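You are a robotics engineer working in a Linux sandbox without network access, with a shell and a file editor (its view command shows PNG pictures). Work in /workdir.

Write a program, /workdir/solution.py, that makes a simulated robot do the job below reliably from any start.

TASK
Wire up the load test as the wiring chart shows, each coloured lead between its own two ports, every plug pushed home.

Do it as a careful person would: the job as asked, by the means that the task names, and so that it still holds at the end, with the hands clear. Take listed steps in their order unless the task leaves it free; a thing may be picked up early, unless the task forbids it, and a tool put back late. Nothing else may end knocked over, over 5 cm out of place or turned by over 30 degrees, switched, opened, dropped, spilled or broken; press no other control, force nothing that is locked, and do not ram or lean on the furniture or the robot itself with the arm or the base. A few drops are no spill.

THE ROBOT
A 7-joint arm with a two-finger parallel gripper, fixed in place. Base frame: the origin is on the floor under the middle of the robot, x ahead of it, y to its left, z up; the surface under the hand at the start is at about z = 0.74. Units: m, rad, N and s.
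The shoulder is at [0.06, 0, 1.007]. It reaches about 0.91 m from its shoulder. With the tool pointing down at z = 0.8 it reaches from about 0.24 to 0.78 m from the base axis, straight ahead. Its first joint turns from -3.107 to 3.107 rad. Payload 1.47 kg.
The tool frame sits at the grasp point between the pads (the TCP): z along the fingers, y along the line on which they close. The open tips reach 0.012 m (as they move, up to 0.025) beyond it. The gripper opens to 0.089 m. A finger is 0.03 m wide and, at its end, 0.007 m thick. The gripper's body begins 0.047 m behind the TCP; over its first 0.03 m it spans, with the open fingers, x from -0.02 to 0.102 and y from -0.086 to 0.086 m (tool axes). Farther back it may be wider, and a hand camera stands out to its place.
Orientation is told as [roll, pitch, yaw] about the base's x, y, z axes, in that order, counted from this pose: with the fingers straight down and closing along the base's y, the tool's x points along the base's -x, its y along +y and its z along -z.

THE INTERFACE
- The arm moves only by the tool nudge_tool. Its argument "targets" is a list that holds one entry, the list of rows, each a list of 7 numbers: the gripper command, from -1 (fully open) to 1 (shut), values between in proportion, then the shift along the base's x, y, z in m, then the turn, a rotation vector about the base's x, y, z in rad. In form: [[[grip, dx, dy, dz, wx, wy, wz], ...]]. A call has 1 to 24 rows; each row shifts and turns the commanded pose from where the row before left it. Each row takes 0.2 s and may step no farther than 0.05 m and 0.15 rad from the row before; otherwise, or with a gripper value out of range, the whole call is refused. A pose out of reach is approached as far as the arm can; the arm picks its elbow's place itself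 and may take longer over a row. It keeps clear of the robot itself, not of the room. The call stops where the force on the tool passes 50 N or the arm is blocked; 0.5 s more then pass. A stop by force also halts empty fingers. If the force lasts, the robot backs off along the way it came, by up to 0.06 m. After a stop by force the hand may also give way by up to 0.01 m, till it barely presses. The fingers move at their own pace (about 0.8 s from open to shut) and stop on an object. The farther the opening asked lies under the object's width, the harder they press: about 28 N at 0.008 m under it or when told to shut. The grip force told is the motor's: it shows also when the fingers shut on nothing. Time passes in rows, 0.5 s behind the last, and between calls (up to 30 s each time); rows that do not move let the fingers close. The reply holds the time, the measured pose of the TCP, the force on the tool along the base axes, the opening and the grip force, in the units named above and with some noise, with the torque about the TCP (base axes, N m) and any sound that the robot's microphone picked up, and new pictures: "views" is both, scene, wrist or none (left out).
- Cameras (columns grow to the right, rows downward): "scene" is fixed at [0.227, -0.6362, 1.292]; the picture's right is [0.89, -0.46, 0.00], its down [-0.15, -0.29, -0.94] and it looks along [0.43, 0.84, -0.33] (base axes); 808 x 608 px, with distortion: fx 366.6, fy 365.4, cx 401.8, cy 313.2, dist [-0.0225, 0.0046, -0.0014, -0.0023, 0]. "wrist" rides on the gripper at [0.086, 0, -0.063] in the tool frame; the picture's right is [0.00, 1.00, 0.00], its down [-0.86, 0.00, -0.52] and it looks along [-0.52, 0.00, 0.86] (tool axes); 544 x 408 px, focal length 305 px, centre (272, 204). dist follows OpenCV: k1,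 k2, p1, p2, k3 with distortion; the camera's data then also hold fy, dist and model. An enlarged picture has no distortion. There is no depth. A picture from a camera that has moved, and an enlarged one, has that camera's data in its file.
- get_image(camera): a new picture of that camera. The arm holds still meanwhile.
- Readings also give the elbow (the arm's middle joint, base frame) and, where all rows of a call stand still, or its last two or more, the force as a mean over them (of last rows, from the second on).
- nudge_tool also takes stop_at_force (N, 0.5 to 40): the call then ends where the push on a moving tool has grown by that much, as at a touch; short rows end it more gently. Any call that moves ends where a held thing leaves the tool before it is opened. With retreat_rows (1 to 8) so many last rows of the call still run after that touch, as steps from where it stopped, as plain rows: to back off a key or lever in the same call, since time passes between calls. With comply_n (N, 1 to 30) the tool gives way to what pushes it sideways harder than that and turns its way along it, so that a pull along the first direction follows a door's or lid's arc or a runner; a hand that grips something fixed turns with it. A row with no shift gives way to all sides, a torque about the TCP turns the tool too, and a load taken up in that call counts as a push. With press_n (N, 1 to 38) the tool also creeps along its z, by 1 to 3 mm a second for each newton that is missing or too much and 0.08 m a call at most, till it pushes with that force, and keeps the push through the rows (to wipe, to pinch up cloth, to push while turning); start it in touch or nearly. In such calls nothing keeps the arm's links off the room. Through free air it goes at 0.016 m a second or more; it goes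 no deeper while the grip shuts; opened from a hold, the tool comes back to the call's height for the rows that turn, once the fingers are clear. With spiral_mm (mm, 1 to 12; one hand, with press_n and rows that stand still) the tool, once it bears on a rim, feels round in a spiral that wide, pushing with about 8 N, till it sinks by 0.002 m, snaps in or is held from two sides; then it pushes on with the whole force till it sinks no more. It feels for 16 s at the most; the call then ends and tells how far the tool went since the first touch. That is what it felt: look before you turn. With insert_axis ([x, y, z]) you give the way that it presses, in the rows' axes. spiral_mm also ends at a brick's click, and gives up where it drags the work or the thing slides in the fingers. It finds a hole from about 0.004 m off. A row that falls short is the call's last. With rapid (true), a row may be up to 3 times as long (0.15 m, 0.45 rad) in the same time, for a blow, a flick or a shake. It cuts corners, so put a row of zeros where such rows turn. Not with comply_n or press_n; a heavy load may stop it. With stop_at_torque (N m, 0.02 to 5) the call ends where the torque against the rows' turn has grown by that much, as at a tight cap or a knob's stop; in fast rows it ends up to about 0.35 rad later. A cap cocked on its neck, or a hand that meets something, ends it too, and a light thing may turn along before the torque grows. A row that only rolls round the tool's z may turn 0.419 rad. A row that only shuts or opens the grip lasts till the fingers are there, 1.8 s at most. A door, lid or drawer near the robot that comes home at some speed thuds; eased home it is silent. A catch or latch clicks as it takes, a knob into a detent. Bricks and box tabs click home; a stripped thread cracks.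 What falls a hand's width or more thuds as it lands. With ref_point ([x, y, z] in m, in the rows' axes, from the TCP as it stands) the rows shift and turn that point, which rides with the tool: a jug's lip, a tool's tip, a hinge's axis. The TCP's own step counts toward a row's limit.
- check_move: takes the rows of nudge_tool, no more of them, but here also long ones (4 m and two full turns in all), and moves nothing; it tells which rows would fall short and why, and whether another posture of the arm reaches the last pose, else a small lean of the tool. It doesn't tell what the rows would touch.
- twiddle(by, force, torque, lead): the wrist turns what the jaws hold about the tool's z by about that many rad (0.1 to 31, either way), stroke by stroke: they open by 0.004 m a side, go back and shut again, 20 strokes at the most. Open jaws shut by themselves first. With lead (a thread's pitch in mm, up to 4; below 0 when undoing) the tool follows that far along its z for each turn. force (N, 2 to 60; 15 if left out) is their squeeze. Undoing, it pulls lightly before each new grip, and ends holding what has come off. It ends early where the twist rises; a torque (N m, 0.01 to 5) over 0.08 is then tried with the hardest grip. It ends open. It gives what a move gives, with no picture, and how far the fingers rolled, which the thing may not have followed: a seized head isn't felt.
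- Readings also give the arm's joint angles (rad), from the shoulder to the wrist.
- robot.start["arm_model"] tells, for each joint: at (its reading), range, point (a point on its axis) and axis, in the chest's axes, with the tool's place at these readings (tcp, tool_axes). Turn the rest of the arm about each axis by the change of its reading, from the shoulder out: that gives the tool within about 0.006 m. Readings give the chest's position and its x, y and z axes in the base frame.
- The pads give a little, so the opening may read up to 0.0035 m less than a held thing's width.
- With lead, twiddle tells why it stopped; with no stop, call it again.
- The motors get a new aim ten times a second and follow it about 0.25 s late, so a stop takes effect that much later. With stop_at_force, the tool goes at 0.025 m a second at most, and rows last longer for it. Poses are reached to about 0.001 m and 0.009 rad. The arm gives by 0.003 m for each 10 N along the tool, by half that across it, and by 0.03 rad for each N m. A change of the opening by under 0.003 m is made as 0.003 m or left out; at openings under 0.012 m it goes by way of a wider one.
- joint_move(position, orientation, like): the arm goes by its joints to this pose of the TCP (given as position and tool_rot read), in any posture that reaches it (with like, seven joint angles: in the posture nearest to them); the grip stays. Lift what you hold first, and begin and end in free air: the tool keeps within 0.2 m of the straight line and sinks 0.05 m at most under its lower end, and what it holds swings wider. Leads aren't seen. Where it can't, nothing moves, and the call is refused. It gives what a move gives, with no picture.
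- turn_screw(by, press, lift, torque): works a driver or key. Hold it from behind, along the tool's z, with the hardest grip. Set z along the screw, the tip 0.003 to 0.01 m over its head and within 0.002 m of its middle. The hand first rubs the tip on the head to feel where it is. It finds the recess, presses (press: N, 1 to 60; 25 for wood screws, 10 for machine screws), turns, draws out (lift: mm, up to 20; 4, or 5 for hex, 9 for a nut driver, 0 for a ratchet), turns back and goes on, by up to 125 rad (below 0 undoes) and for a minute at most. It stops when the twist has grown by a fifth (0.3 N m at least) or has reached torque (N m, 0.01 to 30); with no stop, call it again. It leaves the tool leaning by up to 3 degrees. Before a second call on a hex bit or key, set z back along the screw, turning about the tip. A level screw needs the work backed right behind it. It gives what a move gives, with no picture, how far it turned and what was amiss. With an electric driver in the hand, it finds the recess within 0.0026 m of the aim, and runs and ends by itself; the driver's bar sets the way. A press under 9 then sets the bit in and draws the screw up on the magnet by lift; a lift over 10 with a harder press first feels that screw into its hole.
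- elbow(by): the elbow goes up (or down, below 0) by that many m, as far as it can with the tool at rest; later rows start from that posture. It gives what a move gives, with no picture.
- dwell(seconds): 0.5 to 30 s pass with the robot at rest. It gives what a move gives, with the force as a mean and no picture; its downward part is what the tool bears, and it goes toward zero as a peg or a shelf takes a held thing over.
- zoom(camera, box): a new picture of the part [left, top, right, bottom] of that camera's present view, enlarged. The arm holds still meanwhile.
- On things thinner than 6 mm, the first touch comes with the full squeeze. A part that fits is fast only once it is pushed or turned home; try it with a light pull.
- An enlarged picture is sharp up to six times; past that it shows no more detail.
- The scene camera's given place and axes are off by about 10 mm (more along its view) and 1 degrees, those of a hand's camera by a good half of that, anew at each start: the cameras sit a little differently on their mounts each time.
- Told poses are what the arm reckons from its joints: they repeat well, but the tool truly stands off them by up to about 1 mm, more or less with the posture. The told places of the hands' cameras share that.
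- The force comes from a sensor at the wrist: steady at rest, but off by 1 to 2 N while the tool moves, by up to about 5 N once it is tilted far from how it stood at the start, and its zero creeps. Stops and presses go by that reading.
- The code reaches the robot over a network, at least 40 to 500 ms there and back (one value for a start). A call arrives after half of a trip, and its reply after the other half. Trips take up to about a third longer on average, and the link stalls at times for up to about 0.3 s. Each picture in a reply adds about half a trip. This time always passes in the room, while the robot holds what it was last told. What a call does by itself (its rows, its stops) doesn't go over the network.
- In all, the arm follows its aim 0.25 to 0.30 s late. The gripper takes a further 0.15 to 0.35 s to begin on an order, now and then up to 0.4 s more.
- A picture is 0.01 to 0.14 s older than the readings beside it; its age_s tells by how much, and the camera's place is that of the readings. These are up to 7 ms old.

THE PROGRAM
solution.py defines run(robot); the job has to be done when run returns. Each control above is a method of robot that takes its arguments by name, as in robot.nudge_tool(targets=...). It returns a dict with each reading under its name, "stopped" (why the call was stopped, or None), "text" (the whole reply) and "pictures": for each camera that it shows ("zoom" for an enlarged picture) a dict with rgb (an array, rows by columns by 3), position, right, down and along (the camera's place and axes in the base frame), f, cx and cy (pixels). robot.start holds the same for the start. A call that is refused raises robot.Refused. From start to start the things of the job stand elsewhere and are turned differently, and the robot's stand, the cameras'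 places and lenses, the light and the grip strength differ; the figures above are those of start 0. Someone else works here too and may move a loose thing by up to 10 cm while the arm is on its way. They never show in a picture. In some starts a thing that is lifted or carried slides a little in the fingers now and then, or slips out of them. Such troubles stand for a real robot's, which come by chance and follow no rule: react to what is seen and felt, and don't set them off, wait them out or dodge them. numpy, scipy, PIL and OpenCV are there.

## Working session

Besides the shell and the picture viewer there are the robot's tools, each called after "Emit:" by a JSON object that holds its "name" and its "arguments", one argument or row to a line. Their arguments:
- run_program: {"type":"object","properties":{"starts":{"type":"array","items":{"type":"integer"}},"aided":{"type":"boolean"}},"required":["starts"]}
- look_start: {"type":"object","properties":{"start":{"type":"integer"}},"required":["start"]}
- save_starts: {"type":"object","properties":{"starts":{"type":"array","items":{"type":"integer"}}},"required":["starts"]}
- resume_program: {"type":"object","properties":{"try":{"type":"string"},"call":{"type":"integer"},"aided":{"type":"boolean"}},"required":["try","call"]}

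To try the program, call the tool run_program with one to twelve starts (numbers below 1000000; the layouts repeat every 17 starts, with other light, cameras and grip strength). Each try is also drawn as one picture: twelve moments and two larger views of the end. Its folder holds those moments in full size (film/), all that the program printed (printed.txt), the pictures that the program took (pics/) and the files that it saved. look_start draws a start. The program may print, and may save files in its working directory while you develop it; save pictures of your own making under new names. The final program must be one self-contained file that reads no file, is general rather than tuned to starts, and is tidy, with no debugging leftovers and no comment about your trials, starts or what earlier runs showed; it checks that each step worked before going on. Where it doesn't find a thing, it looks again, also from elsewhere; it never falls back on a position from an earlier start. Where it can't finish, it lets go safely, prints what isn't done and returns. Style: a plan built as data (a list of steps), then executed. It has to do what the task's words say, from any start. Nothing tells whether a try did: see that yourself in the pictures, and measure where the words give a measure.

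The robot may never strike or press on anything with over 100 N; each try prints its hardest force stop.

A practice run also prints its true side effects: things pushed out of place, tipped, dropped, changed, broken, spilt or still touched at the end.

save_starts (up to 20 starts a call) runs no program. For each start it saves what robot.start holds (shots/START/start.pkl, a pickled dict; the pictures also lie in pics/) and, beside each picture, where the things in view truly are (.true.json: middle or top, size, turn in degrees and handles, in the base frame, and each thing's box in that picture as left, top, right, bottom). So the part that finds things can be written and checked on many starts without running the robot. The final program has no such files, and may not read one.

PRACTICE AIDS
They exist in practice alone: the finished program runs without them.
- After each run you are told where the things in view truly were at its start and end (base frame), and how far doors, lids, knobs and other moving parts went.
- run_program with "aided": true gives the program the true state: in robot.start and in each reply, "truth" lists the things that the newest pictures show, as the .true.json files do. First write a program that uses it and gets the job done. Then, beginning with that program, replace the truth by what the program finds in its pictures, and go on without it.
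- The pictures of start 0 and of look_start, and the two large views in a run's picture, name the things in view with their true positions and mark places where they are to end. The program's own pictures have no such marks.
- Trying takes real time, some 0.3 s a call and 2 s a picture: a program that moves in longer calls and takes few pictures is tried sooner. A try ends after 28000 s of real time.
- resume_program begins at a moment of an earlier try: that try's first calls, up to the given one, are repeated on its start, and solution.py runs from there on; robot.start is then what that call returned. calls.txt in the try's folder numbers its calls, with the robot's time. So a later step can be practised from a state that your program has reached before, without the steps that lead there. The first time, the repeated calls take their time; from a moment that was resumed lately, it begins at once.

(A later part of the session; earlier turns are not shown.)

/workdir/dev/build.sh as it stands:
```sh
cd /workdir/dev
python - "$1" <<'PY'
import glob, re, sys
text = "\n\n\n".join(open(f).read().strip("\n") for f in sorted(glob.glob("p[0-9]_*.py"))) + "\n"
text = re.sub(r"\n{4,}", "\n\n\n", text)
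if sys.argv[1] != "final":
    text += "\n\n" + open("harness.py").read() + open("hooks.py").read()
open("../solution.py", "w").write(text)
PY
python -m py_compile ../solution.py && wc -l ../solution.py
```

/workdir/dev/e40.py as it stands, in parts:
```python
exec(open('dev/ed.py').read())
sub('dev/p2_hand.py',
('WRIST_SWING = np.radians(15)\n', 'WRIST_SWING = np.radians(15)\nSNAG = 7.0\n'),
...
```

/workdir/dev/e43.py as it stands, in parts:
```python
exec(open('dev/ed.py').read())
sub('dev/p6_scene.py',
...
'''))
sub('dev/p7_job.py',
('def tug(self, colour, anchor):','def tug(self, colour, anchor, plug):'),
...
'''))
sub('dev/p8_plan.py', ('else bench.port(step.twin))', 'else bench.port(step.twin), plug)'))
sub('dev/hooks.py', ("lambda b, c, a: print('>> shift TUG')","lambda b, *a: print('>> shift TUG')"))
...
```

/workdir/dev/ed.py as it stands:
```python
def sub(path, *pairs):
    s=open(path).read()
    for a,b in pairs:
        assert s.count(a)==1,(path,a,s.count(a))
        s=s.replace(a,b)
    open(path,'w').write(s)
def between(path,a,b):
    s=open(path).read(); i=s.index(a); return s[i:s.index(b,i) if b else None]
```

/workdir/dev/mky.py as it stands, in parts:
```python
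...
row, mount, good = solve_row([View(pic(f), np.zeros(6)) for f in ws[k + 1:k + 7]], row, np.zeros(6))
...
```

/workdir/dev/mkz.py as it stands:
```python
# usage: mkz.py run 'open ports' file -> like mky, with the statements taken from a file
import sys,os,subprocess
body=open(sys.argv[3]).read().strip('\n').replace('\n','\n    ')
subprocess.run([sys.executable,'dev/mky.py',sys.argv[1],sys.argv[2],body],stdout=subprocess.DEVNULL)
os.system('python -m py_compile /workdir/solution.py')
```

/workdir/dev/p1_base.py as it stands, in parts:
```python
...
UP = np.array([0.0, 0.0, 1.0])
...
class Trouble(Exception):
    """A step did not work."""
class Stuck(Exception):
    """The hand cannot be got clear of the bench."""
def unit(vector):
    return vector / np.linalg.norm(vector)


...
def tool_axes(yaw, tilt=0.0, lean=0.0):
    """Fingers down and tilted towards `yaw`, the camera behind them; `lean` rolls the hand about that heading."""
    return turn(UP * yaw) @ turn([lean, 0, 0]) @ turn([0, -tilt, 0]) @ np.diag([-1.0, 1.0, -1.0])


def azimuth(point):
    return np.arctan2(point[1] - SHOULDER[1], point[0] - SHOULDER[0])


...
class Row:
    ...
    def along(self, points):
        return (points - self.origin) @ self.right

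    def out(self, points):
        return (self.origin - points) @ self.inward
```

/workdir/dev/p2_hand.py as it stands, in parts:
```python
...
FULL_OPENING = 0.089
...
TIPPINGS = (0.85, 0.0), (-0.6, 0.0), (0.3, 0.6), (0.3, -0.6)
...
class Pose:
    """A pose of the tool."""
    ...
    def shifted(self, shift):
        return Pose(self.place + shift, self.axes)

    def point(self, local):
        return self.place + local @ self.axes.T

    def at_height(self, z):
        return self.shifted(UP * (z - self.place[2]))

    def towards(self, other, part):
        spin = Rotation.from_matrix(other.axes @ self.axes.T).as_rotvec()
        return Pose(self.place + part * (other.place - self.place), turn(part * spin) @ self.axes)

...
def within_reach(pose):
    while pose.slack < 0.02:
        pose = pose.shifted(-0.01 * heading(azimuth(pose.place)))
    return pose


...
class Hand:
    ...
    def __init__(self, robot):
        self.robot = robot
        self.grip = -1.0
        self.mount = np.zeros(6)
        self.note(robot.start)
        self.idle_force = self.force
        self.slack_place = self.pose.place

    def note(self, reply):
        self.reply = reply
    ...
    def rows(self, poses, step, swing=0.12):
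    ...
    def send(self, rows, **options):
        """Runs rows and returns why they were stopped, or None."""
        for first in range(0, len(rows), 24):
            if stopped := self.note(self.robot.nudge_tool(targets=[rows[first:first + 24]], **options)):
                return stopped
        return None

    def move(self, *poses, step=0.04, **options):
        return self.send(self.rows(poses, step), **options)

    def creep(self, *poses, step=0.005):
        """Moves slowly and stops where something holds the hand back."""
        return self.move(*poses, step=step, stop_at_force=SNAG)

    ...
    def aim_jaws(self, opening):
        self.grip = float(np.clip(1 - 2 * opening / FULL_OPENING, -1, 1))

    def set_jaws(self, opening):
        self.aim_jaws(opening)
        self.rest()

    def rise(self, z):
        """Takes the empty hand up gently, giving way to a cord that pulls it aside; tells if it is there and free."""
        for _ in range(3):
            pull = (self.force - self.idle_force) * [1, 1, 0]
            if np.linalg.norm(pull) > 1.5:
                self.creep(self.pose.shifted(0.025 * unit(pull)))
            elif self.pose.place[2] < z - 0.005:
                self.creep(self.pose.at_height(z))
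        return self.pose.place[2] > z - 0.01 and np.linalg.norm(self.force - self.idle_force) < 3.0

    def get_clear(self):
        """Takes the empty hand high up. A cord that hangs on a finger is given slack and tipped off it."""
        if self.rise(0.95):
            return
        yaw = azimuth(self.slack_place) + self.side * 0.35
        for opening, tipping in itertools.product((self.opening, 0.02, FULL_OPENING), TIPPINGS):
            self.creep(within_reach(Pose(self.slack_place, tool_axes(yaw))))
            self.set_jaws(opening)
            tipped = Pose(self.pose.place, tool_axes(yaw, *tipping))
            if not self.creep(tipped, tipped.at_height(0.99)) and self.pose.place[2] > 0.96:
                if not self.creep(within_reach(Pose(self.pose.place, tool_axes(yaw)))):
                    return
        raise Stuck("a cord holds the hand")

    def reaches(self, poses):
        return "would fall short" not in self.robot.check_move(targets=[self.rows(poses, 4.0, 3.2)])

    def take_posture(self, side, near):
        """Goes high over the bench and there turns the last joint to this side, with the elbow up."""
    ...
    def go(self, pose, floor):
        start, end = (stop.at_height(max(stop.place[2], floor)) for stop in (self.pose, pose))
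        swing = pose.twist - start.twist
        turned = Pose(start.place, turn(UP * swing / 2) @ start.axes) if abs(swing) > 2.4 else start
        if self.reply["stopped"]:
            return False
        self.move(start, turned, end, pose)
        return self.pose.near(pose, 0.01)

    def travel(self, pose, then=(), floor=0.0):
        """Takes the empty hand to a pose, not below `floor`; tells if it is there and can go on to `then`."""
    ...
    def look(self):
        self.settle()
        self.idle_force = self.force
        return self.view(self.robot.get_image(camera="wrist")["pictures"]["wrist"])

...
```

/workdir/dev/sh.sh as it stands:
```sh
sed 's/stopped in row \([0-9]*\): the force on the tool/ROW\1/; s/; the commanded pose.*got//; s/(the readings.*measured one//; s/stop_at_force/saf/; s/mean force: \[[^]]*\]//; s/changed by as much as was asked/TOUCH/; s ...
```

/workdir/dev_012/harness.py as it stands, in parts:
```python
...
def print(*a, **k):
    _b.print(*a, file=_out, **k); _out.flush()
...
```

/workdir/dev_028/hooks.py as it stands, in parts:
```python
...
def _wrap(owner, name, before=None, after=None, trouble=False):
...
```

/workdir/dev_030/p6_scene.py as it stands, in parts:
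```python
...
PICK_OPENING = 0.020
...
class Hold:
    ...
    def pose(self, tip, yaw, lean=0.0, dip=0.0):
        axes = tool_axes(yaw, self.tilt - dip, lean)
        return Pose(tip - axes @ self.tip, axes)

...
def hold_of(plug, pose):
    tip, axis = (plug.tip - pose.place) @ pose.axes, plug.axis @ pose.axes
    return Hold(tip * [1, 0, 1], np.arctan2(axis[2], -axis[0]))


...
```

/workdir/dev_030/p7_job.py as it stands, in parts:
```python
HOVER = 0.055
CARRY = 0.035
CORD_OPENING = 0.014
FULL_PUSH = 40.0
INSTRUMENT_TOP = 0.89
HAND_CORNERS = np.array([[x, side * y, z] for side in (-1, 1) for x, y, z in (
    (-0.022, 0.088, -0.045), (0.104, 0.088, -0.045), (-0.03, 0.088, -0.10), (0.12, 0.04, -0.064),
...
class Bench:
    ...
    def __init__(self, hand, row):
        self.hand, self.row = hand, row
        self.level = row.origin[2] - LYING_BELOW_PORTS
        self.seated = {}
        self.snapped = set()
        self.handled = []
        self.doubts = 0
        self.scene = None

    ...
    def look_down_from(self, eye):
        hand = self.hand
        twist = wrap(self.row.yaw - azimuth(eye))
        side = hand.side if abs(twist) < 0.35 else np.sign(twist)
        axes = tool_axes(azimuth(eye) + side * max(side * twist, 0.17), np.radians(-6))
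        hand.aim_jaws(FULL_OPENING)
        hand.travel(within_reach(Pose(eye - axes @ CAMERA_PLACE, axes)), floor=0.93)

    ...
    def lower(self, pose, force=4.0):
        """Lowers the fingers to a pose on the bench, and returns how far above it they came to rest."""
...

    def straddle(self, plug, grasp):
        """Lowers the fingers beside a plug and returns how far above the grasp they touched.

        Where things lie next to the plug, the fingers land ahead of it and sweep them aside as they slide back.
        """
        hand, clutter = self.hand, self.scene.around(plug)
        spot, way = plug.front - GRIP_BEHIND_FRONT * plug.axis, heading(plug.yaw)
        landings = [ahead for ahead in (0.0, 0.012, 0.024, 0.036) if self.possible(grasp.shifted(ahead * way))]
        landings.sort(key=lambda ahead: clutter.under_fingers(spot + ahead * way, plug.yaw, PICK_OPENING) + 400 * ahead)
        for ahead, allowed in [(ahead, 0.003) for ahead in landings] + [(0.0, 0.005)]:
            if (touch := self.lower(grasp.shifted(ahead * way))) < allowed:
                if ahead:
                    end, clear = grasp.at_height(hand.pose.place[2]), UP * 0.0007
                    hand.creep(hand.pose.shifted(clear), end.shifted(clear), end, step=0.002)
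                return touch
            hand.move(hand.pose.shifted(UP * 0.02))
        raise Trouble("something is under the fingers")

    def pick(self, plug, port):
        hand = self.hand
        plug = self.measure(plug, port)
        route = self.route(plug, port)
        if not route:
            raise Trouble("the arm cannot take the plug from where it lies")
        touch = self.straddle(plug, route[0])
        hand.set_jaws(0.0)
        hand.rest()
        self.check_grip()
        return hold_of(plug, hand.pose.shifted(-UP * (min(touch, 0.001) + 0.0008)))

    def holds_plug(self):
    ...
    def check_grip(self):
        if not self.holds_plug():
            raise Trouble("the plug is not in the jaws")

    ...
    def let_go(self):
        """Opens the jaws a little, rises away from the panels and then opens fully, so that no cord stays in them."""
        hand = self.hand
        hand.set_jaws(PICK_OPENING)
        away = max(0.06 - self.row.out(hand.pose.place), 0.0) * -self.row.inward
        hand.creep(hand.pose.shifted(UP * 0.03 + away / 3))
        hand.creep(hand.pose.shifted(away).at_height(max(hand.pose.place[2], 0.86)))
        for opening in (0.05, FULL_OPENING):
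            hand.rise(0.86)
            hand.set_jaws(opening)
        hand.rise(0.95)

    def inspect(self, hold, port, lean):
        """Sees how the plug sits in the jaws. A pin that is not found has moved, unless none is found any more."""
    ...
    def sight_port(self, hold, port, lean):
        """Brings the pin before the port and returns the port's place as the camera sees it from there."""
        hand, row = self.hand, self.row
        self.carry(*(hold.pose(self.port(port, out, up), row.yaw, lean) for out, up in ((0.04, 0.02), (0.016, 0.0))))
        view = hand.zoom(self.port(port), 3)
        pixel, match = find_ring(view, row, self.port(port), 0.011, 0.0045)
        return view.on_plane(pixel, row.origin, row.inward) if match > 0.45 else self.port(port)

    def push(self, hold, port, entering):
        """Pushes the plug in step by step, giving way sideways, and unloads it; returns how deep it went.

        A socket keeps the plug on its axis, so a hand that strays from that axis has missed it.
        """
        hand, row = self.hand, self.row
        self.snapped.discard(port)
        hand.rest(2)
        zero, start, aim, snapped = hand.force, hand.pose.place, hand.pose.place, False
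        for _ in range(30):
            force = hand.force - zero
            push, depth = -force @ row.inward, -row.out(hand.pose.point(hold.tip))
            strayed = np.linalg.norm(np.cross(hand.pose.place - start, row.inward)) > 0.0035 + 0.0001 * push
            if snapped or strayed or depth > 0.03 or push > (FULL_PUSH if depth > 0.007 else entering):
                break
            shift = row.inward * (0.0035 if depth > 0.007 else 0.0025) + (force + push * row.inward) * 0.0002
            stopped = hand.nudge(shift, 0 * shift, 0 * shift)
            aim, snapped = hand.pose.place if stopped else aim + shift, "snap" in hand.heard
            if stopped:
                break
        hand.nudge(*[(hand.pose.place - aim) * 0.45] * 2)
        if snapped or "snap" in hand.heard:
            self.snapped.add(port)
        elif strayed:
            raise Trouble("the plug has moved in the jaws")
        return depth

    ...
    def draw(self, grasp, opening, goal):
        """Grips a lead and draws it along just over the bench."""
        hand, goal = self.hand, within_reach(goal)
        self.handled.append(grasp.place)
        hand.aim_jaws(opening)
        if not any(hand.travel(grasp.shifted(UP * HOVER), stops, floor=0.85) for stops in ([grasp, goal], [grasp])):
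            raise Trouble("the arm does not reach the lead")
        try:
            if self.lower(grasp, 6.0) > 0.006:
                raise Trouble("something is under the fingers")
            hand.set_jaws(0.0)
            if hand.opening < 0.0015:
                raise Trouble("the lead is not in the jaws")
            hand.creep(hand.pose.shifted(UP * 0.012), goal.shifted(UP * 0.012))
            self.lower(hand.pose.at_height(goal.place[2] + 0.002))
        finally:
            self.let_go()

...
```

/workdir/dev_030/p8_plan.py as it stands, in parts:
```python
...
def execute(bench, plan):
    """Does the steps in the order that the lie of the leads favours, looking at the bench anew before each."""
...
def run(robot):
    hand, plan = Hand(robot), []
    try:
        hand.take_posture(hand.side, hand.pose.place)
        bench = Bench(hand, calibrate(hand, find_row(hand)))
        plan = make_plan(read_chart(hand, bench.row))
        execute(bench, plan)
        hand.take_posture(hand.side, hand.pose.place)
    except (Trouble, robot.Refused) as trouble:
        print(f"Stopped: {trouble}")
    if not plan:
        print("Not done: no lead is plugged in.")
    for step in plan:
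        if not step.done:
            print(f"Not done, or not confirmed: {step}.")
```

```bash
cd /workdir && python - <<'E'
exec(open('dev/ed.py').read())
sub('dev/p2_hand.py',
('''        self.slack_place = self.pose.place
''','''        self.slack_place = self.pose.place
        self.tippings = itertools.cycle(itertools.product(TIPPINGS, (0.02, FULL_OPENING)))
'''),
('''                self.creep(self.pose.at_height(z))
''','''                self.creep(within_reach(self.pose.at_height(z)))
'''),
('''        if self.rise(0.95):
            return
''','''        if not self.reply["stopped"] and self.rise(0.98):
            return
'''),
('''        for opening, tipping in itertools.product((self.opening, 0.02, FULL_OPENING), TIPPINGS):
''','''        for tipping, opening in itertools.islice(self.tippings, 16):
'''),
('''            if not self.creep(tipped, tipped.at_height(0.99)) and self.pose.place[2] > 0.96:
                if not self.creep(within_reach(Pose(self.pose.place, tool_axes(yaw)))):
                    return
''','''            high = within_reach(tipped.at_height(1.0))
            if not self.creep(tipped, high, within_reach(Pose(high.place, tool_axes(yaw)))) and self.pose.place[2] > 0.95:
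                return
'''),
('''        start, end = (stop.at_height(max(stop.place[2], floor)) for stop in (self.pose, pose))
''','''        if self.reply["stopped"]:
            return False
        start, end = (stop.at_height(max(stop.place[2], floor)) for stop in (self.pose, pose))
'''),
('''        if self.reply["stopped"]:
            return False
        self.move(start, turned, end, pose)
''','''        self.move(start, turned, end, pose)
'''))
sub('dev/p7_job.py',
('''CORD_OPENING = 0.014
''','''CORD_OPENING = 0.014
CLEAN_LANDING = 0.002
LANDING_ON_CORD = 0.004
'''),
('''        self.handled = []
''','''        self.handled = []
        self.touches = []
'''),
('''    def straddle(self, plug, grasp):
''','''    def stand_off(self, touch):
        """How high over the bench the fingertips are. Jaws that shut too high ride over round things with a jolt."""
        return touch - np.median(self.touches or [0.001])

    def straddle(self, plug, grasp):
'''),
('''        for ahead, allowed in [(ahead, 0.003) for ahead in landings] + [(0.0, 0.005)]:
            if (touch := self.lower(grasp.shifted(ahead * way))) < allowed:
''','''        for ahead, allowed in [(ahead, CLEAN_LANDING) for ahead in landings] + [(0.0, LANDING_ON_CORD)]:
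            if self.stand_off(touch := self.lower(grasp.shifted(ahead * way))) < allowed:
'''),
('''        self.check_grip()
        return hold_of(''','''        self.check_grip()
        self.touches.append(touch)
        return hold_of('''),
('''        for opening in (0.05, FULL_OPENING):
            hand.rise(0.86)
            hand.set_jaws(opening)
        hand.rise(0.95)
''','''        for opening in (0.05, FULL_OPENING):
            if hand.rise(0.86):
                hand.set_jaws(opening)
        hand.slack_place = row.point(row.along(hand.pose.place), max(row.out(hand.pose.place), 0.11), 0.07)
        hand.get_clear()
'''),
('''        hand = self.hand
        hand.set_jaws(PICK_OPENING)
        away = max(0.06 - self.row.out(hand.pose.place), 0.0) * -self.row.inward
''','''        hand, row = self.hand, self.row
        hand.set_jaws(PICK_OPENING)
        away = max(0.06 - row.out(hand.pose.place), 0.0) * -row.inward
'''),
('''        """Grips a lead and draws it along just over the bench."""
        hand, goal = self.hand, within_reach(goal)
        self.handled.append(grasp.place)
        hand.aim_jaws(opening)
        if not any(hand.travel(grasp.shifted(UP * HOVER), stops, floor=0.85) for stops in ([grasp, goal], [grasp])):
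            raise Trouble("the arm does not reach the lead")
        try:
            if self.lower(grasp, 6.0) > 0.006:
''','''        """Grips a lead and draws it just over the bench, as far towards the goal as the arm can."""
        hand, hover = self.hand, grasp.shifted(UP * HOVER)
        self.handled.append(grasp.place)
        hand.aim_jaws(opening)
        goals = (within_reach(grasp.towards(goal, part)) for part in (1.0, 0.7, 0.4))
        goal = next((goal for goal in goals if hand.travel(hover, [grasp, goal, goal.at_height(0.87)], 0.85)), None)
        if goal is None:
            raise Trouble("the arm does not reach the lead")
        try:
            if self.stand_off(self.lower(grasp, 6.0)) > (CLEAN_LANDING if opening == CORD_OPENING else LANDING_ON_CORD):
'''))
sub('dev/p8_plan.py',
('except (Trouble, robot.Refused) as trouble','except (Trouble, Stuck, robot.Refused) as trouble'))
E
cat >> dev/hooks.py <<'E'
_wrap(Hand, 'rise', after=lambda r, h, z: r or print('>> shift RISE FAILED', z))
E
cat > dev/s1.txt <<'E'
hand.idle_force = np.zeros(3)
hand.slack_place = bench.row.point(bench.row.along(hand.pose.place), 0.11, 0.07)
hand.get_clear()
hand.look()
execute(bench, plan)
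E
python dev/mkz.py 031_start95 '[11]' dev/s1.txt; awk 'length>120' dev/p[0-9]*.py
```

```text
            if not self.creep(tipped, high, within_reach(Pose(high.place, tool_axes(yaw)))) and self.pose.place[2] > 0.95:
```

Emit:
{"name": "resume_program", "arguments": {
  "try": "031_start95",
  "call": 1570
}}

```text
start 95: the program ran to its end; ended at 3536 s after 353 calls; force stops 1, the hardest at 63 N; side effects: none; picture: runs/045_start95/film.png
truly, at the start (base frame, m): red lead middle [0.362, 0.158, 0.742]; red plug middle [0.464, 0.257, 0.746], turned -60.0 degrees; red plug middle [0.498, 0.198, 0.746], turned -60.0 degrees; yellow lead middle [0.394, 0.313, 0.742]; yellow plug middle [0.509, 0.355, 0.746], turned -61.0 degrees; yellow plug middle [0.542, 0.295, 0.746], turned -61.0 degrees; black lead middle [0.383, -0.044, 0.745]; black plug middle [0.519, 0.001, 0.746], turned -80.0 degrees; black plug middle [0.524, -0.07, 0.746], turned -88.0 degrees; green lead middle [0.389, 0.016, 0.742]; green plug middle [0.494, 0.112, 0.746], turned -61.0 degrees; green plug middle [0.527, 0.052, 0.746], turned -63.0 degrees; orange lead middle [0.342, -0.317, 0.742]; orange plug middle [0.467, -0.247, 0.746], turned -75.0 degrees; orange plug middle [0.485, -0.313, 0.746], turned -75.0 degrees; blue lead middle [0.347, -0.111, 0.743]
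truly, at the end (base frame, m): red lead middle [0.459, 0.336, 0.761]; red plug middle [0.592, 0.41, 0.786], turned -90.0 degrees; red plug middle [0.592, 0.265, 0.786], turned -90.0 degrees; yellow lead middle [0.477, 0.24, 0.764]; yellow plug middle [0.593, 0.36, 0.786], turned -90.0 degrees; yellow plug middle [0.592, 0.089, 0.786], turned -90.0 degrees; black lead middle [0.492, 0.072, 0.771]; black plug middle [0.592, 0.22, 0.786], turned -89.0 degrees; black plug middle [0.592, 0.047, 0.786], turned -90.0 degrees; green lead middle [0.472, 0.069, 0.76]; green plug middle [0.591, 0.175, 0.786], turned -90.0 degrees; green plug middle [0.592, 0.005, 0.786], turned -90.0 degrees; orange lead middle [0.474, -0.143, 0.771]; orange plug middle [0.592, -0.037, 0.786], turned 91.0 degrees; orange plug middle [0.592, -0.205, 0.786], turned -90.0 degrees; blue lead middle [0.5, -0.115, 0.773]
```

```bash
cd /workdir && bash dev/sh.sh 045_start95 | head -14; python dev/rep.py 045_start95
```

```text
>> row [0.6028885552804261, 0.4107049668831678, 0.7877099365568652] 0.00124921077481827 mount [-1.8, -1.6, -16.6, -3.3, 2.4, -0.5]
   [1] t=2900.8 nudge [-82.   -0.1 -39.2] {'saf': 7.0} -> [0.4939, -0.2433, 0.8592] [0.017, 0.002, -0.164] F[0.0, 0.3, -1.0] o0.0888 g0.1 q7=2.323 ez=1.243 
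   [2] t=2902.5 nudge [0. 0. 0.]  -> [0.4941, -0.2428, 0.8587] [0.016, 0.002, -0.164] F[0.2, 0.4, -1.1] o0.0204 g0.4 q7=2.325 ez=1.243  
   [3] t=2905.4 nudge [ 0.  0. 78.] {'saf': 7.0} -> [0.4946, -0.2408, 0.8597] [0.004, -0.836, -0.155] F[1.3, 2.2, -4.2] o0.0204 g0.6 q7=0.874 ez=1.2928 ROW11 TOUCH
   [4] t=2907.5 nudge [-0.9 -1.7 -2. ] {'saf': 7.0} -> [0.4926, -0.2443, 0.8588] [-0.009, -0.007, -0.166] F[-0.2, 0.1, -0.9] o0.0204 g0.1 q7=2.363 ez=1.2501 
   [5] t=2909.2 nudge [0. 0. 0.]  -> [0.4931, -0.2439, 0.8588] [-0.009, -0.009, -0.166] F[0.0, 0.3, -1.0] o0.0888 g0.1 q7=2.363 ez=1.2501  
   [6] t=2913.0 nudge [ 0.   0.  77.9] {'saf': 7.0} -> [0.4942, -0.2444, 0.883] [-0.009, -0.854, -0.155] F[2.5, 0.5, -4.1] o0.088 g0.0 q7=0.867 ez=1.299 ROW15 TOUCH
   [7] t=2915.3 nudge [ -0.5   1.9 -25.3] {'saf': 7.0} -> [0.4926, -0.2427, 0.8568] [0.005, 0.0, -0.166] F[4.2, 0.3, -3.8] o0.0884 g0.1 q7=2.372 ez=1.251 
   [8] t=2917.2 nudge [0. 0. 0.]  -> [0.4939, -0.2413, 0.8573] [0.012, 0.0, -0.162] F[3.4, 1.7, -2.7] o0.0204 g1.1 q7=2.368 ez=1.251  
   [9] t=2918.8 nudge [ 0.   0.  88.6] {'saf': 7.0} -> [0.4985, -0.2366, 0.8556] [0.012, 0.223, -0.159] F[4.4, 1.4, -3.4] o0.02 g0.9 q7=2.431 ez=1.217 ROW4 TOUCH
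   [10] t=2919.9 nudge [-4.8 -5.9  2.1] {'saf': 7.0} -> [0.4943, -0.2431, 0.8586] [0.0, 0.007, -0.161] F[5.2, 2.3, -3.7] o0.0204 g1.6 q7=2.367 ez=1.2481 
   [11] t=2922.7 nudge [0. 0. 0.]  -> [0.4954, -0.2419, 0.8588] [0.0, 0.007, -0.162] F[0.1, 0.5, -1.0] o0.0884 g0.1 q7=2.368 ez=1.2478  
   [12] t=2925.8 nudge [ 0.   0.  92.5] {'saf': 7.0} -> [0.4925, -0.2449, 0.8815] [-0.011, 0.604, -0.159] F[1.0, 0.4, -3.5] o0.0884 g0.0 q7=2.457 ez=1.153 ROW12 TOUCH
   [13] t=2927.8 nudge [  1.2   2.4 -23.8] {'saf': 7.0} -> [0.4931, -0.2419, 0.8577] [0.012, 0.0, -0.155] F[-0.7, 0.6, -1.1] o0.0884 g0.1 q7=2.288 ez=1.2369 
== 045_start95 steps 6 shifts 2 SEATED 12 gaps [0.5, 1.0, 1.0, 0.5, 1.5, 1.0, 0.5, 0.0, 1.0, 0.5, 1.5, 0.5] SEATED 12 gaps [0.5, 0.5, 1.0, 0.5, 1.5, 1.0, 0.5, 0.5, 1.0, 0.5, 1.5, 0.5] real 573
blu11 #42 (603,79,0) y-40 m0.03 dz-0.6 t8 o12.7 shift [602,78] -39 -> [612,103] 0 putdown the lead did not follow
blu11 #87  shift [606,102] -48 -> [648,102] 0 (15,0.02,1) dz10.1 shift TUG shift [585,121] -> [523,211] 59 dz-0.5 dz-1.0 shift RISE FAILED 0.98 something is under the fingers
blu11 #145  shift [557,171] -55 -> [557,94] 0 (41,0.014,3) dz-0.2 dz-2.5
blu11 #181 (567,102,0) y-33 m0.03 dz-0.8 t8 o12.3 I2 [-0.1,0.8,0.1] 0.2 P-0.5,0.0,0.76 S fr6 F18 d18.5 r-0.5 u-1.2 G0.5
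ora10 #231  U fr0 F41 d25.9 r-0.0 u-3.5 G2.0
ora10 #257  U fr0 F44 d25.9 r-0.1 u-3.1 G1.5
```

```bash
cd /workdir; bash dev/sh.sh 045_start95 | sed -n '15,26p' | cut -c1-170; echo ...; grep -n 'passed its' runs/045_start95/out.txt | cut -c1-40; bash dev/sh.sh 045_start95 | grep -B9 -A7 'RISE FAILED' | cut -c1-170;  bash dev/sh.sh 045_start95 | grep -B4 -A3 'passed its' | cut -c1-180
```

```text
   [14] t=2929.5 nudge [0. 0. 0.]  -> [0.4932, -0.2421, 0.8576] [0.011, 0.0, -0.155] F[-0.2, 1.0, -1.4] o0.0196 g0.3 q7=2.288 ez=1.2369  
   [15] t=2932.5 nudge [ 0.   0.  88.4] {'saf': 7.0} -> [0.4951, -0.2406, 0.8746] [0.618, -0.243, -0.33] F[1.3, 2.2, -2.4] o0.0196 g0.1 q7=1.932 ez=1.239 ROW12 TOUCH
   [16] t=2934.6 nudge [ -1.4  -1.9 -16.9] {'saf': 7.0} -> [0.4923, -0.2437, 0.8588] [0.0, -0.01, -0.161] F[-0.2, 0.5, -1.1] o0.0196 g0.0 q7=2.169 ez=1.2031 
   [17] t=2936.3 nudge [0. 0. 0.]  -> [0.492, -0.2441, 0.8588] [0.002, -0.003, -0.162] F[-0.4, 0.4, -1.0] o0.0888 g0.1 q7=2.173 ez=1.202  
   [18] t=2941.8 nudge [ 0.   0.  87.6] {'saf': 7.0} -> [0.4914, -0.2434, 0.9463] [0.621, -0.25, -0.333] F[0.4, 0.6, -0.8] o0.0888 g0.0 q7=2.054 ez=1.2631 
   [19] t=2946.0 nudge [ 0.   0.  53.6] {'saf': 7.0} -> [0.4921, -0.2444, 1.001] [-0.005, -0.005, -0.159] F[0.4, -0.2, -1.0] o0.0888 g0.1 q7=2.314 ez=1.244 
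   [22] t=2950.0 joint  {'position': [0.3338177683329881, -0.23371741429585868, 1.007], 'orientation': [0.0, -0.15, -0.25655196053401935], 'like': [-0.7065519605340194, -
   [23] t=2952.3 nudge [ 89.1 -75.6 -11. ]  -> [0.4225, -0.3093, 0.997] [-0.003, 0.103, 0.004] F[0.1, 0.3, -1.1] o0.0888 g0.1 q7=2.498 ez=1.296 
   [26] t=2956.2 nudge [ 69.9 139.8  -1.8]  -> [0.4926, -0.1709, 0.9932] [0.005, 0.11, 0.004] F[-0.5, 0.5, -1.1] o0.0888 g0.2 q7=2.806 ez=1.2971 
   [29] t=2960.3 nudge [-81.2 171.9   1.7]  -> [0.4126, 0.0016, 0.9955] [-0.003, 0.101, 0.127] F[-0.3, 0.4, -1.1] o0.0888 g0.0 q7=2.859 ez=1.296 
   [32] t=2968.8 joint  {'position': [0.3999486756120328, 0.11846897462890814, 1.007], 'orientation': [0.0, -0.15, -0.11467034129833997], 'like': [0.33532965870166004, -0
   [33] t=2970.9 nudge [ 91.7  32.9 -11.6]  -> [0.4921, 0.1522, 0.9963] [-0.005, 0.105, 0.004] F[-0.1, 0.1, -1.1] o0.0888 g0.0 q7=-2.834 ez=1.299 
...
356:   [272] t=3431.2 nudge [3.5 0.3 0.9
   [112] t=3134.1 nudge [ 0.  0. 30.] {'saf': 7.0} -> [0.4122, -0.1242, 0.7966] [0.002, -0.056, -0.89] F[2.8, 0.0, -0.7] o0.02 g0.1 q7=-2.527 ez=1.3 
   [113] t=3137.6 nudge [ 0.   0.  63.4] {'saf': 7.0} -> [0.414, -0.1254, 0.8555] [0.007, -0.059, -0.89] F[6.9, -2.1, -3.3] o0.02 g0.1 q7=-2.524 ez=1.305 ROW13 TOUCH
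   [114] t=3139.3 nudge [23.7 -8.1  0. ] {'saf': 7.0} -> [0.4341, -0.1317, 0.8549] [0.0, -0.052, -0.897] F[-0.6, 0.3, -0.3] o0.0204 g0.0 q7=-2.524 ez=1.304 
   [115] t=3140.4 nudge [0.  0.  5.1] {'saf': 7.0} -> [0.4344, -0.1318, 0.861] [0.002, -0.054, -0.897] F[-0.5, 0.9, -1.0] o0.0204 g0.1 q7=-2.522 ez=1.3039 
   [116] t=3141.9 nudge [0. 0. 0.]  -> [0.4346, -0.1318, 0.8607] [0.002, -0.054, -0.897] F[0.1, 1.0, -1.6] o0.0501 g0.0 q7=-2.524 ez=1.3039  
   [117] t=3143.7 nudge [0. 0. 0.]  -> [0.4361, -0.1321, 0.8606] [0.007, -0.058, -0.894] F[4.2, -0.1, -3.1] o0.0884 g0.1 q7=-2.531 ez=1.3042  
   [118] t=3145.4 nudge [25.   0.9  0. ] {'saf': 7.0} -> [0.4597, -0.1301, 0.8599] [0.002, -0.054, -0.897] F[-0.2, 0.5, -0.9] o0.0888 g0.0 q7=-2.51 ez=1.3012 
   [119] t=3148.6 nudge [  0.    0.  115.3] {'saf': 7.0} -> [0.4623, -0.1308, 0.91] [0.009, -0.058, -0.894] F[4.5, -0.2, -4.4] o0.088 g0.1 q7=-2.517 ez=1.3041 ROW12 TOUCH
   [120] t=3150.4 nudge [24.8 -2.9  0. ] {'saf': 7.0} -> [0.4849, -0.1332, 0.9103] [0.002, -0.054, -0.897] F[0.2, 0.7, -1.4] o0.0888 g0.0 q7=-2.506 ez=1.302 
>> shift RISE FAILED 0.98
   [121] t=3154.1 nudge [-48.8   1.1 -52.6] {'saf': 7.0} -> [0.4344, -0.1322, 0.8573] [0.0, 0.002, -0.689] F[0.7, 1.2, -1.4] o0.0888 g0.1 q7=-2.782 ez=1.3031 
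   [122] t=3155.8 nudge [0. 0. 0.]  -> [0.4347, -0.1327, 0.8583] [0.002, 0.0, -0.688] F[0.1, 0.4, -0.9] o0.0208 g2.1 q7=-2.784 ez=1.3029  
   [123] t=3161.3 nudge [ 0.  0. 88.] {'saf': 7.0} -> [0.4348, -0.1323, 0.9461] [-0.62, -0.244, -0.515] F[-0.6, 0.5, -1.3] o0.02 g0.0 q7=-2.199 ez=1.304 
   [124] t=3165.5 nudge [ 0.   0.  53.7] {'saf': 7.0} -> [0.435, -0.132, 1.0004] [-0.002, -0.001, -0.688] F[-0.1, 0.6, -1.2] o0.02 g0.1 q7=-2.733 ez=1.3029 
   [125] t=3172.3 joint  {'position': [0.3338177683329881, -0.23371741429585868, 1.007], 'orientation': [0.0, -0.15, -0.25655196053401935], 'like': [-0.7065519605340194, 
   [126] t=3173.9 nudge [ 89.  -75.6 -12.3]  -> [0.4235, -0.3097, 0.9937] [-0.004, 0.101, 0.003] F[-0.1, 0.6, -1.1] o0.0888 g0.1 q7=2.501 ez=1.2959 
   [129] t=3177.0 nudge [ 69.4 140.2   1. ]  -> [0.492, -0.1693, 0.9961] [0.0, 0.105, 0.002] F[0.7, 0.5, -0.8] o0.0888 g0.2 q7=2.81 ez=1.2971 
   [270] t=3428.3 nudge [3.5 0.3 0.7]  -> [0.5865, -0.2043, 0.8008] [0.01, -0.089, -0.005] F[-33.9, 2.1, 1.6] o0.0123 g27.9 q7=2.847 ez=1.2399  
>> push d 24.6 r 0.0 u -2.8  F 33.6 r -1.0 u 2.3 
   [271] t=3429.6 nudge [3.5 0.2 0.5]  -> [0.5879, -0.2044, 0.8007] [0.014, -0.086, -0.003] F[-37.7, 2.7, 3.9] o0.012 g28.1 q7=2.845 ez=1.2389  
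>> push d 25.9 r -0.0 u -3.0  F 37.5 r -1.4 u 4.6 
   [272] t=3431.2 nudge [3.5 0.3 0.9]  -> [0.5879, -0.2044, 0.8008] [0.014, -0.082, -0.002] F[-3.6, 1.7, 2.0] o0.012 g28.0 q7=2.841 ez=1.2391 ROW3 passed its limit at 63 N   
>> push d 25.9 r -0.1 u -3.1  F 44.4 r -2.5 u 7.3 
   [273] t=3432.3 nudge [0. 0. 0.]  -> [0.5879, -0.2044, 0.8008] [0.014, -0.082, -0.002] F[-4.4, 1.9, 2.3] o0.012 g27.5 q7=2.841 ez=1.2391   
>> pushed False 25.9
```

```bash
cd /workdir && python - <<'E'
exec(open('dev/ed.py').read())
old=between('dev/p2_hand.py','    def rise(self, z):','    def reaches(')
sub('dev/p2_hand.py',(old,'''    def side_pull(self):
        return (self.force - self.idle_force) * [1, 1, 0]

    def rise(self, z):
        """Takes the empty hand up gently, giving way to a cord that pulls it aside; tells if it is there and free."""
        for _ in range(3):
            if np.linalg.norm(self.side_pull()) > 1.5:
                self.creep(self.pose.shifted(0.025 * unit(self.side_pull())))
            elif self.pose.place[2] < z - 0.005:
                self.creep(within_reach(self.pose.at_height(z)))
        return self.pose.place[2] > z - 0.01 and np.linalg.norm(self.force - self.idle_force) < 3.0

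    def get_clear(self):
        """Takes the empty hand high up. A cord that hangs on a finger is given slack and tipped off it."""
        if not self.reply["stopped"] and self.rise(0.98):
            return
        yaw = azimuth(self.slack_place) + self.side * 0.35
        for tipping, opening in itertools.islice(self.tippings, 16):
            give = self.side_pull() * 0.03 / max(np.linalg.norm(self.side_pull()), 1.0)
            self.creep(within_reach(Pose(self.slack_place + give, tool_axes(yaw))))
            self.set_jaws(opening)
            tipped = Pose(self.pose.place, tool_axes(yaw, *tipping))
            high = within_reach(tipped.at_height(1.0))
            upright = within_reach(Pose(high.place, tool_axes(yaw)))
            if not self.creep(tipped, high, upright) and self.pose.place[2] > 0.95:
                return
        raise Stuck("a cord holds the hand")

'''))
sub('dev/p7_job.py',
('''            shift = row.inward * (0.0035 if depth > 0.007 else 0.0025) + (force + push * row.inward) * 0.0002
''','''            step = 0.002 if push > 30 else 0.0035 if depth > 0.007 else 0.0025
            shift = step * row.inward + (force + push * row.inward) * 0.0002
'''))
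E
cat > dev/s1.txt <<'E'
hand.grip = 1.0
bench.let_go()
hand.take_posture(-1, hand.pose.place)
E
python dev/mkz.py 031_start100 '[1,3]' dev/s1.txt; awk 'length>120' dev/p[0-9]*.py
```

```text
(no output)
```

Emit:
{"name": "resume_program", "arguments": {
  "try": "031_start100",
  "call": 753
}}

```text
start 100: the program ran to its end; ended at 1327 s after 20 calls; force stops 0; side effects: none; picture: runs/046_start100/film.png
truly, at the start (base frame, m): red lead middle [0.185, 0.326, 0.742]; red plug middle [0.229, 0.461, 0.746], turned -32.0 degrees; red plug middle [0.287, 0.425, 0.746], turned -32.0 degrees; yellow lead middle [0.12, 0.394, 0.742]; yellow plug middle [0.124, 0.537, 0.746], turned -15.0 degrees; yellow plug middle [0.19, 0.518, 0.746], turned -15.0 degrees; black lead middle [0.385, 0.181, 0.742]; black plug middle [0.445, 0.309, 0.746], turned -39.0 degrees; black plug middle [0.498, 0.267, 0.746], turned -39.0 degrees; green lead middle [0.292, 0.369, 0.742]; green plug middle [0.345, 0.507, 0.746], turned -63.0 degrees; green plug middle [0.377, 0.447, 0.746], turned -63.0 degrees; orange lead middle [0.581, -0.032, 0.742]; orange plug middle [0.633, 0.1, 0.746], turned -35.0 degrees; orange plug middle [0.688, 0.061, 0.746], turned -35.0 degrees; blue lead middle [0.455, 0.117, 0.742]
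truly, at the end (base frame, m): red lead middle [0.212, 0.53, 0.762]; red plug middle [0.337, 0.571, 0.786], turned -45.0 degrees; red plug middle [0.235, 0.674, 0.786], turned -45.0 degrees; yellow lead middle [0.266, 0.381, 0.751]; yellow plug middle [0.15, 0.525, 0.746], turned -6.0 degrees; yellow plug middle [0.461, 0.446, 0.786], turned -45.0 degrees; black lead middle [0.431, 0.263, 0.751]; black plug middle [0.449, 0.334, 0.746], turned -40.0 degrees; black plug middle [0.492, 0.417, 0.786], turned -45.0 degrees; green lead middle [0.385, 0.347, 0.762]; green plug middle [0.401, 0.507, 0.786], turned -45.0 degrees; green plug middle [0.521, 0.387, 0.786], turned -45.0 degrees; orange lead middle [0.534, 0.212, 0.769]; orange plug middle [0.551, 0.358, 0.786], turned 137.0 degrees; orange plug middle [0.67, 0.239, 0.786], turned -45.0 degrees; blue lead middle [0.538, 0.193, 0.764]
```

```bash
cd /workdir && bash dev/sh.sh 046_start100 | cut -c1-200
```

```text
>> row [0.24306270905081725, 0.6825475561326271, 0.7876334850938171] 0.7872279486551513 mount [-0.0, 5.9, -0.7, 2.2, 1.8, 4.0]
   [1] t=1291.2 nudge [0. 0. 0.]  -> [0.1491, 0.5245, 0.7664] [-0.002, -0.052, 1.11] F[0.2, -0.7, 0.1] o0.0203 g0.5 q7=3.049 ez=1.2238  
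   [2] t=1292.8 nudge [ 0.  0. 30.] {'saf': 7.0} -> [0.149, 0.5245, 0.781] [-0.002, -0.052, 1.11] F[0.3, -0.5, 0.2] o0.0203 g0.0 q7=3.068 ez=1.231  out of reach, approached as far as the arm
   [3] t=1293.8 nudge [ 0.  0. 79.] {'saf': 7.0} -> [0.149, 0.5245, 0.783] [-0.002, -0.05, 1.11] F[0.2, -0.8, 0.0] o0.0203 g0.0 q7=3.072 ez=1.2311  out of reach, approached as far as the arm
   [4] t=1295.0 nudge [ 0.  0. 77.] {'saf': 7.0} -> [0.1492, 0.5243, 0.7851] [-0.003, -0.05, 1.11] F[0.5, -0.6, 0.1] o0.0203 g0.0 q7=3.074 ez=1.2319  out of reach, approached as far as the a
   [5] t=1296.1 nudge [ 0.   0.  74.9] {'saf': 7.0} -> [0.1492, 0.5243, 0.7879] [-0.002, -0.053, 1.11] F[0.2, -0.8, 0.2] o0.0203 g0.1 q7=3.063 ez=1.2319  out of reach, approached as far as t
   [6] t=1297.0 nudge [ 0.   0.  72.1] {'saf': 7.0} -> [0.1492, 0.5243, 0.7878] [-0.002, -0.053, 1.11] F[0.5, -0.7, 0.2] o0.0203 g0.0 q7=3.063 ez=1.2319  out of reach, approached as far as t
>> shift RISE FAILED 0.86
   [7] t=1297.9 nudge [ 0.   0.  72.2] {'saf': 7.0} -> [0.1492, 0.5243, 0.7878] [-0.002, -0.053, 1.11] F[0.1, -0.8, 0.4] o0.0203 g0.1 q7=3.063 ez=1.2319  out of reach, approached as far as t
   [8] t=1298.8 nudge [ 0.   0.  72.2] {'saf': 7.0} -> [0.1492, 0.5243, 0.7878] [-0.002, -0.053, 1.11] F[0.3, -0.9, 0.4] o0.0203 g0.1 q7=3.063 ez=1.2319  out of reach, approached as far as t
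   [9] t=1299.7 nudge [ 0.   0.  72.2] {'saf': 7.0} -> [0.1492, 0.5243, 0.7878] [-0.002, -0.053, 1.11] F[0.0, -0.6, 0.3] o0.0203 g0.1 q7=3.063 ez=1.2319  out of reach, approached as far as t
>> shift RISE FAILED 0.86
   [10] t=1300.6 nudge [  0.    0.  118.3] {'saf': 7.0} -> [0.1491, 0.5243, 0.7878] [-0.002, -0.053, 1.11] F[0.2, -0.9, 0.1] o0.0203 g0.1 q7=3.063 ez=1.2319  out of reach, approached as far 
   [11] t=1301.5 nudge [ 0.   0.  73.9] {'saf': 7.0} -> [0.1492, 0.5243, 0.7878] [-0.002, -0.053, 1.11] F[0.5, -0.5, 0.4] o0.0203 g0.1 q7=3.063 ez=1.2319  out of reach, approached as far as 
   [12] t=1302.4 nudge [  0.    0.  118.3] {'saf': 7.0} -> [0.1491, 0.5243, 0.7878] [-0.002, -0.053, 1.11] F[0.2, -0.7, 0.3] o0.0203 g0.1 q7=3.063 ez=1.2319  out of reach, approached as far 
   [13] t=1303.3 nudge [ 0.   0.  73.9] {'saf': 7.0} -> [0.1492, 0.5243, 0.7878] [-0.002, -0.053, 1.11] F[0.3, -0.5, 0.4] o0.0203 g0.1 q7=3.063 ez=1.2319  out of reach, approached as far as 
   [14] t=1304.2 nudge [  0.    0.  118.3] {'saf': 7.0} -> [0.1491, 0.5243, 0.7878] [-0.002, -0.053, 1.11] F[0.4, -0.8, 0.2] o0.0203 g0.0 q7=3.063 ez=1.2319  out of reach, approached as far 
   [15] t=1305.1 nudge [ 0.   0.  73.9] {'saf': 7.0} -> [0.1492, 0.5243, 0.7878] [-0.002, -0.053, 1.11] F[0.0, -0.8, 0.2] o0.0203 g0.1 q7=3.063 ez=1.2319  out of reach, approached as far as 
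>> shift RISE FAILED 0.98
   [16] t=1308.8 nudge [-6.   9.  69.8] {'saf': 7.0} -> [0.1434, 0.533, 0.8584] [0.005, 0.0, 1.751] F[-0.1, -1.1, 0.0] o0.0203 g0.0 q7=2.569 ez=1.2549 
   [17] t=1309.7 nudge [0. 0. 0.]  -> [0.1435, 0.533, 0.8584] [0.005, -0.002, 1.751] F[0.1, -0.6, 0.1] o0.0203 g0.1 q7=2.571 ez=1.255  
   [18] t=1315.2 nudge [ 0.   0.  78.1] {'saf': 7.0} -> [0.1433, 0.5329, 0.937] [-0.005, -0.845, 1.754] F[-0.1, -0.5, 0.7] o0.0203 g0.0 q7=1.276 ez=1.3001 
   [19] t=1320.1 nudge [ 0.   0.  63.5] {'saf': 7.0} -> [0.1441, 0.5333, 1.0007] [-0.002, 0.0, 1.748] F[0.2, -0.7, 0.0] o0.0203 g0.0 q7=2.787 ez=1.282 
   [20] t=1326.9 joint  {'position': [0.11607804304779451, 0.3556054739285234, 1.007], 'orientation': [0.0, -0.15, 0.9643870352702981], 'like': [1.414387035270298, -0.3, 0.0, 2.2, 0.0, 1.0, 
[Step(port=0, colour='red', twin=2, done=False, shifts=0, setbacks=0, tries_here=0, presses=0), Step(port=1, colour='yellow', twin=5, done=False, shifts=0, setbacks=0, tries_here=0, presses=
```

```bash
cd /workdir && python - <<'E'
exec(open('dev/ed.py').read())
sub('dev/p2_hand.py',
('''        """Runs rows and returns why they were stopped, or None."""
        for first in range(0, len(rows), 24):
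            if stopped := self.note(self.robot.nudge_tool(targets=[rows[first:first + 24]], **options)):
                return stopped
''','''        """Runs rows, up to one that falls short, and returns why they were stopped, or None."""
        for first in range(0, len(rows), 24):
            stopped = self.note(self.robot.nudge_tool(targets=[rows[first:first + 24]], **options))
            if stopped or "out of reach" in self.reply["text"]:
                return stopped
'''))
E
grep -h 'out of reach' runs/02[5-9]*/out.txt runs/03*/out.txt | sed 's/.*out of reach/out of reach/; s/stops so.*//' | sed 's/row [0-9]*/row N/g' | sed 's/short by.*//' | sort | uniq -c; grep -h -A1 'out of reach' runs/028*/out.txt runs/03*/out.txt | sed 's/out of reach, approached as far as the arm can//' | cut -c1-230 | head -20; bash dev/build.sh
```

```text
      1 out of reach, approached as far as the arm can: row N
      1 out of reach, approached as far as the arm can: row N (row N: joint 1, 7 at its end (1 is at the shoulder); 
      1 out of reach, approached as far as the arm can: row N (row N: joint 7 at its end (1 is at the shoulder); 
      1 out of reach, approached as far as the arm can: row N (row N: the arm is stretched; 
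     66 out of reach, approached as far as the arm can: row N (row N: the arm would meet the robot's body; 
   [721] t=1273.2 nudge [ 0.   0.  90.6] {'stop_at_force': 7.0} -> [0.0233, 0.7116, 0.9411] [-0.002, -0.054, 1.253] F[-0.5, -0.3, -0.1] o0.0885 g0.0 q7=-2.787 ez=1.0849  : row 18 (row 18: the arm is stretched; short by 0.005 m and
   [722] t=1274.4 nudge [0.  0.  8.9] {'stop_at_force': 7.0} -> [0.0239, 0.7097, 0.9492] [-0.001, -0.056, 1.251] F[-0.4, -0.4, 0.0] o0.0885 g0.0 q7=-2.787 ez=1.0861 
--
   [812] t=1297.5 nudge [ 5.8 30.3 11.3] {'stop_at_force': 7.0} -> [0.1476, 0.5241, 0.7774] [0.004, -0.054, 1.106] F[0.7, 0.6, -0.3] o0.0124 g28.1 q7=3.061 ez=1.2299  : row 14 (row 14: the arm would meet the robot's body; short by
   [813] t=1298.5 nudge [ 0.  0. -4.] {'stop_at_force': 7.0} -> [0.1477, 0.5238, 0.7806] [0.003, -0.054, 1.108] F[0.8, 0.7, -0.1] o0.0124 g28.0 q7=3.065 ez=1.232  : row 2 (row 2: the arm would meet the robot's body; short by 0.005
   [814] t=1301.7 nudge [ -0.1   0.3 -16.2] {'stop_at_force': 4.0} -> [0.1474, 0.5243, 0.7659] [0.003, -0.054, 1.108] F[0.8, 0.5, 0.6] o0.0124 g27.7 q7=3.049 ez=1.2249 stopped in row 11: the force on the tool changed by as much as
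--
   [817] t=1305.6 nudge [ 0.  0. 30.] {'stop_at_force': 7.0} -> [0.1478, 0.5239, 0.7791] [0.003, -0.054, 1.108] F[0.8, 0.6, -0.1] o0.0204 g0.0 q7=3.065 ez=1.2311  : row 4 (row 4: the arm would meet the robot's body; short by 0.005
   [818] t=1306.6 nudge [ 0.   0.  80.9] {'stop_at_force': 7.0} -> [0.1476, 0.5242, 0.7821] [0.003, -0.054, 1.108] F[0.7, 0.7, 0.0] o0.0204 g0.0 q7=3.07 ez=1.232  : row 2 (row 2: the arm would meet the robot's body; short by 0.005
   [819] t=1307.4 nudge [ 0.   0.  77.9] {'stop_at_force': 7.0} -> [0.1476, 0.5242, 0.7821] [0.003, -0.054, 1.108] F[0.7, 0.6, 0.0] o0.0204 g0.1 q7=3.07 ez=1.232  : row 1 (row 1: the arm would meet the robot's body; short by 0.005
   [820] t=1308.2 nudge [ 0.   0.  77.9] {'stop_at_force': 7.0} -> [0.1476, 0.5242, 0.782] [0.003, -0.054, 1.108] F[0.6, 0.7, -0.1] o0.0204 g0.1 q7=3.07 ez=1.232  : row 1 (row 1: the arm would meet the robot's body; short by 0.005
   [821] t=1309.0 nudge [ 0.  0. 78.] {'stop_at_force': 7.0} -> [0.1476, 0.5242, 0.782] [0.003, -0.054, 1.108] F[0.6, 0.6, 0.0] o0.0204 g0.0 q7=3.07 ez=1.232  : row 1 (row 1: the arm would meet the robot's body; short by 0.005 m a
   [822] t=1309.8 nudge [ 0.  0. 78.] {'stop_at_force': 7.0} -> [0.1476, 0.5242, 0.782] [0.003, -0.054, 1.108] F[0.7, 0.7, -0.1] o0.0204 g0.1 q7=3.07 ez=1.232  : row 1 (row 1: the arm would meet the robot's body; short by 0.005 m 
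   [823] t=1310.6 nudge [ 0.  0. 78.] {'stop_at_force': 7.0} -> [0.1476, 0.5242, 0.782] [0.003, -0.054, 1.108] F[0.6, 0.8, -0.1] o0.0204 g0.0 q7=3.07 ez=1.232  : row 1 (row 1: the arm would meet the robot's body; short by 0.005 m 
   [824] t=1311.4 nudge [ 0.  0. 78.] {'stop_at_force': 7.0} -> [0.1476, 0.5242, 0.782] [0.003, -0.054, 1.108] F[0.7, 0.8, -0.1] o0.0204 g0.0 q7=3.07 ez=1.232  : row 1 (row 1: the arm would meet the robot's body; short by 0.005 m 
   [825] t=1312.8 nudge [0. 0. 0.]  -> [0.1476, 0.5242, 0.782] [0.003, -0.054, 1.108] F[0.6, 0.7, -0.1] o0.0504 g0.2 q7=3.07 ez=1.232  mean force: [0.66, 0.69, -0.07]
   [826] t=1313.5 nudge [ 0.  0. 78.] {'stop_at_force': 7.0} -> [0.1476, 0.5242, 0.782] [0.003, -0.054, 1.108] F[0.7, 0.7, -0.1] o0.0504 g0.1 q7=3.07 ez=1.232  : row 1 (row 1: the arm would meet the robot's body; short by 0.005 m 
   [827] t=1314.3 nudge [ 0.  0. 78.] {'stop_at_force': 7.0} -> [0.1476, 0.5242, 0.782] [0.003, -0.054, 1.108] F[0.6, 0.8, -0.1] o0.0504 g0.0 q7=3.07 ez=1.232  : row 1 (row 1: the arm would meet the robot's body; short by 0.005 m 
   [828] t=1315.1 nudge [ 0.  0. 78.] {'stop_at_force': 7.0} -> [0.1476, 0.5242, 0.782] [0.003, -0.054, 1.108] F[0.6, 0.7, -0.1] o0.0504 g0.0 q7=3.07 ez=1.232  : row 1 (row 1: the arm would meet the robot's body; short by 0.005 m 
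   [829] t=1315.9 nudge [ 0.  0. 78.] {'stop_at_force': 7.0} -> [0.1476, 0.5242, 0.782] [0.003, -0.054, 1.108] F[0.6, 0.7, -0.1] o0.0504 g0.1 q7=3.07 ez=1.232  : row 1 (row 1: the arm would meet the robot's body; short by 0.005 m 
1571 ../solution.py
```

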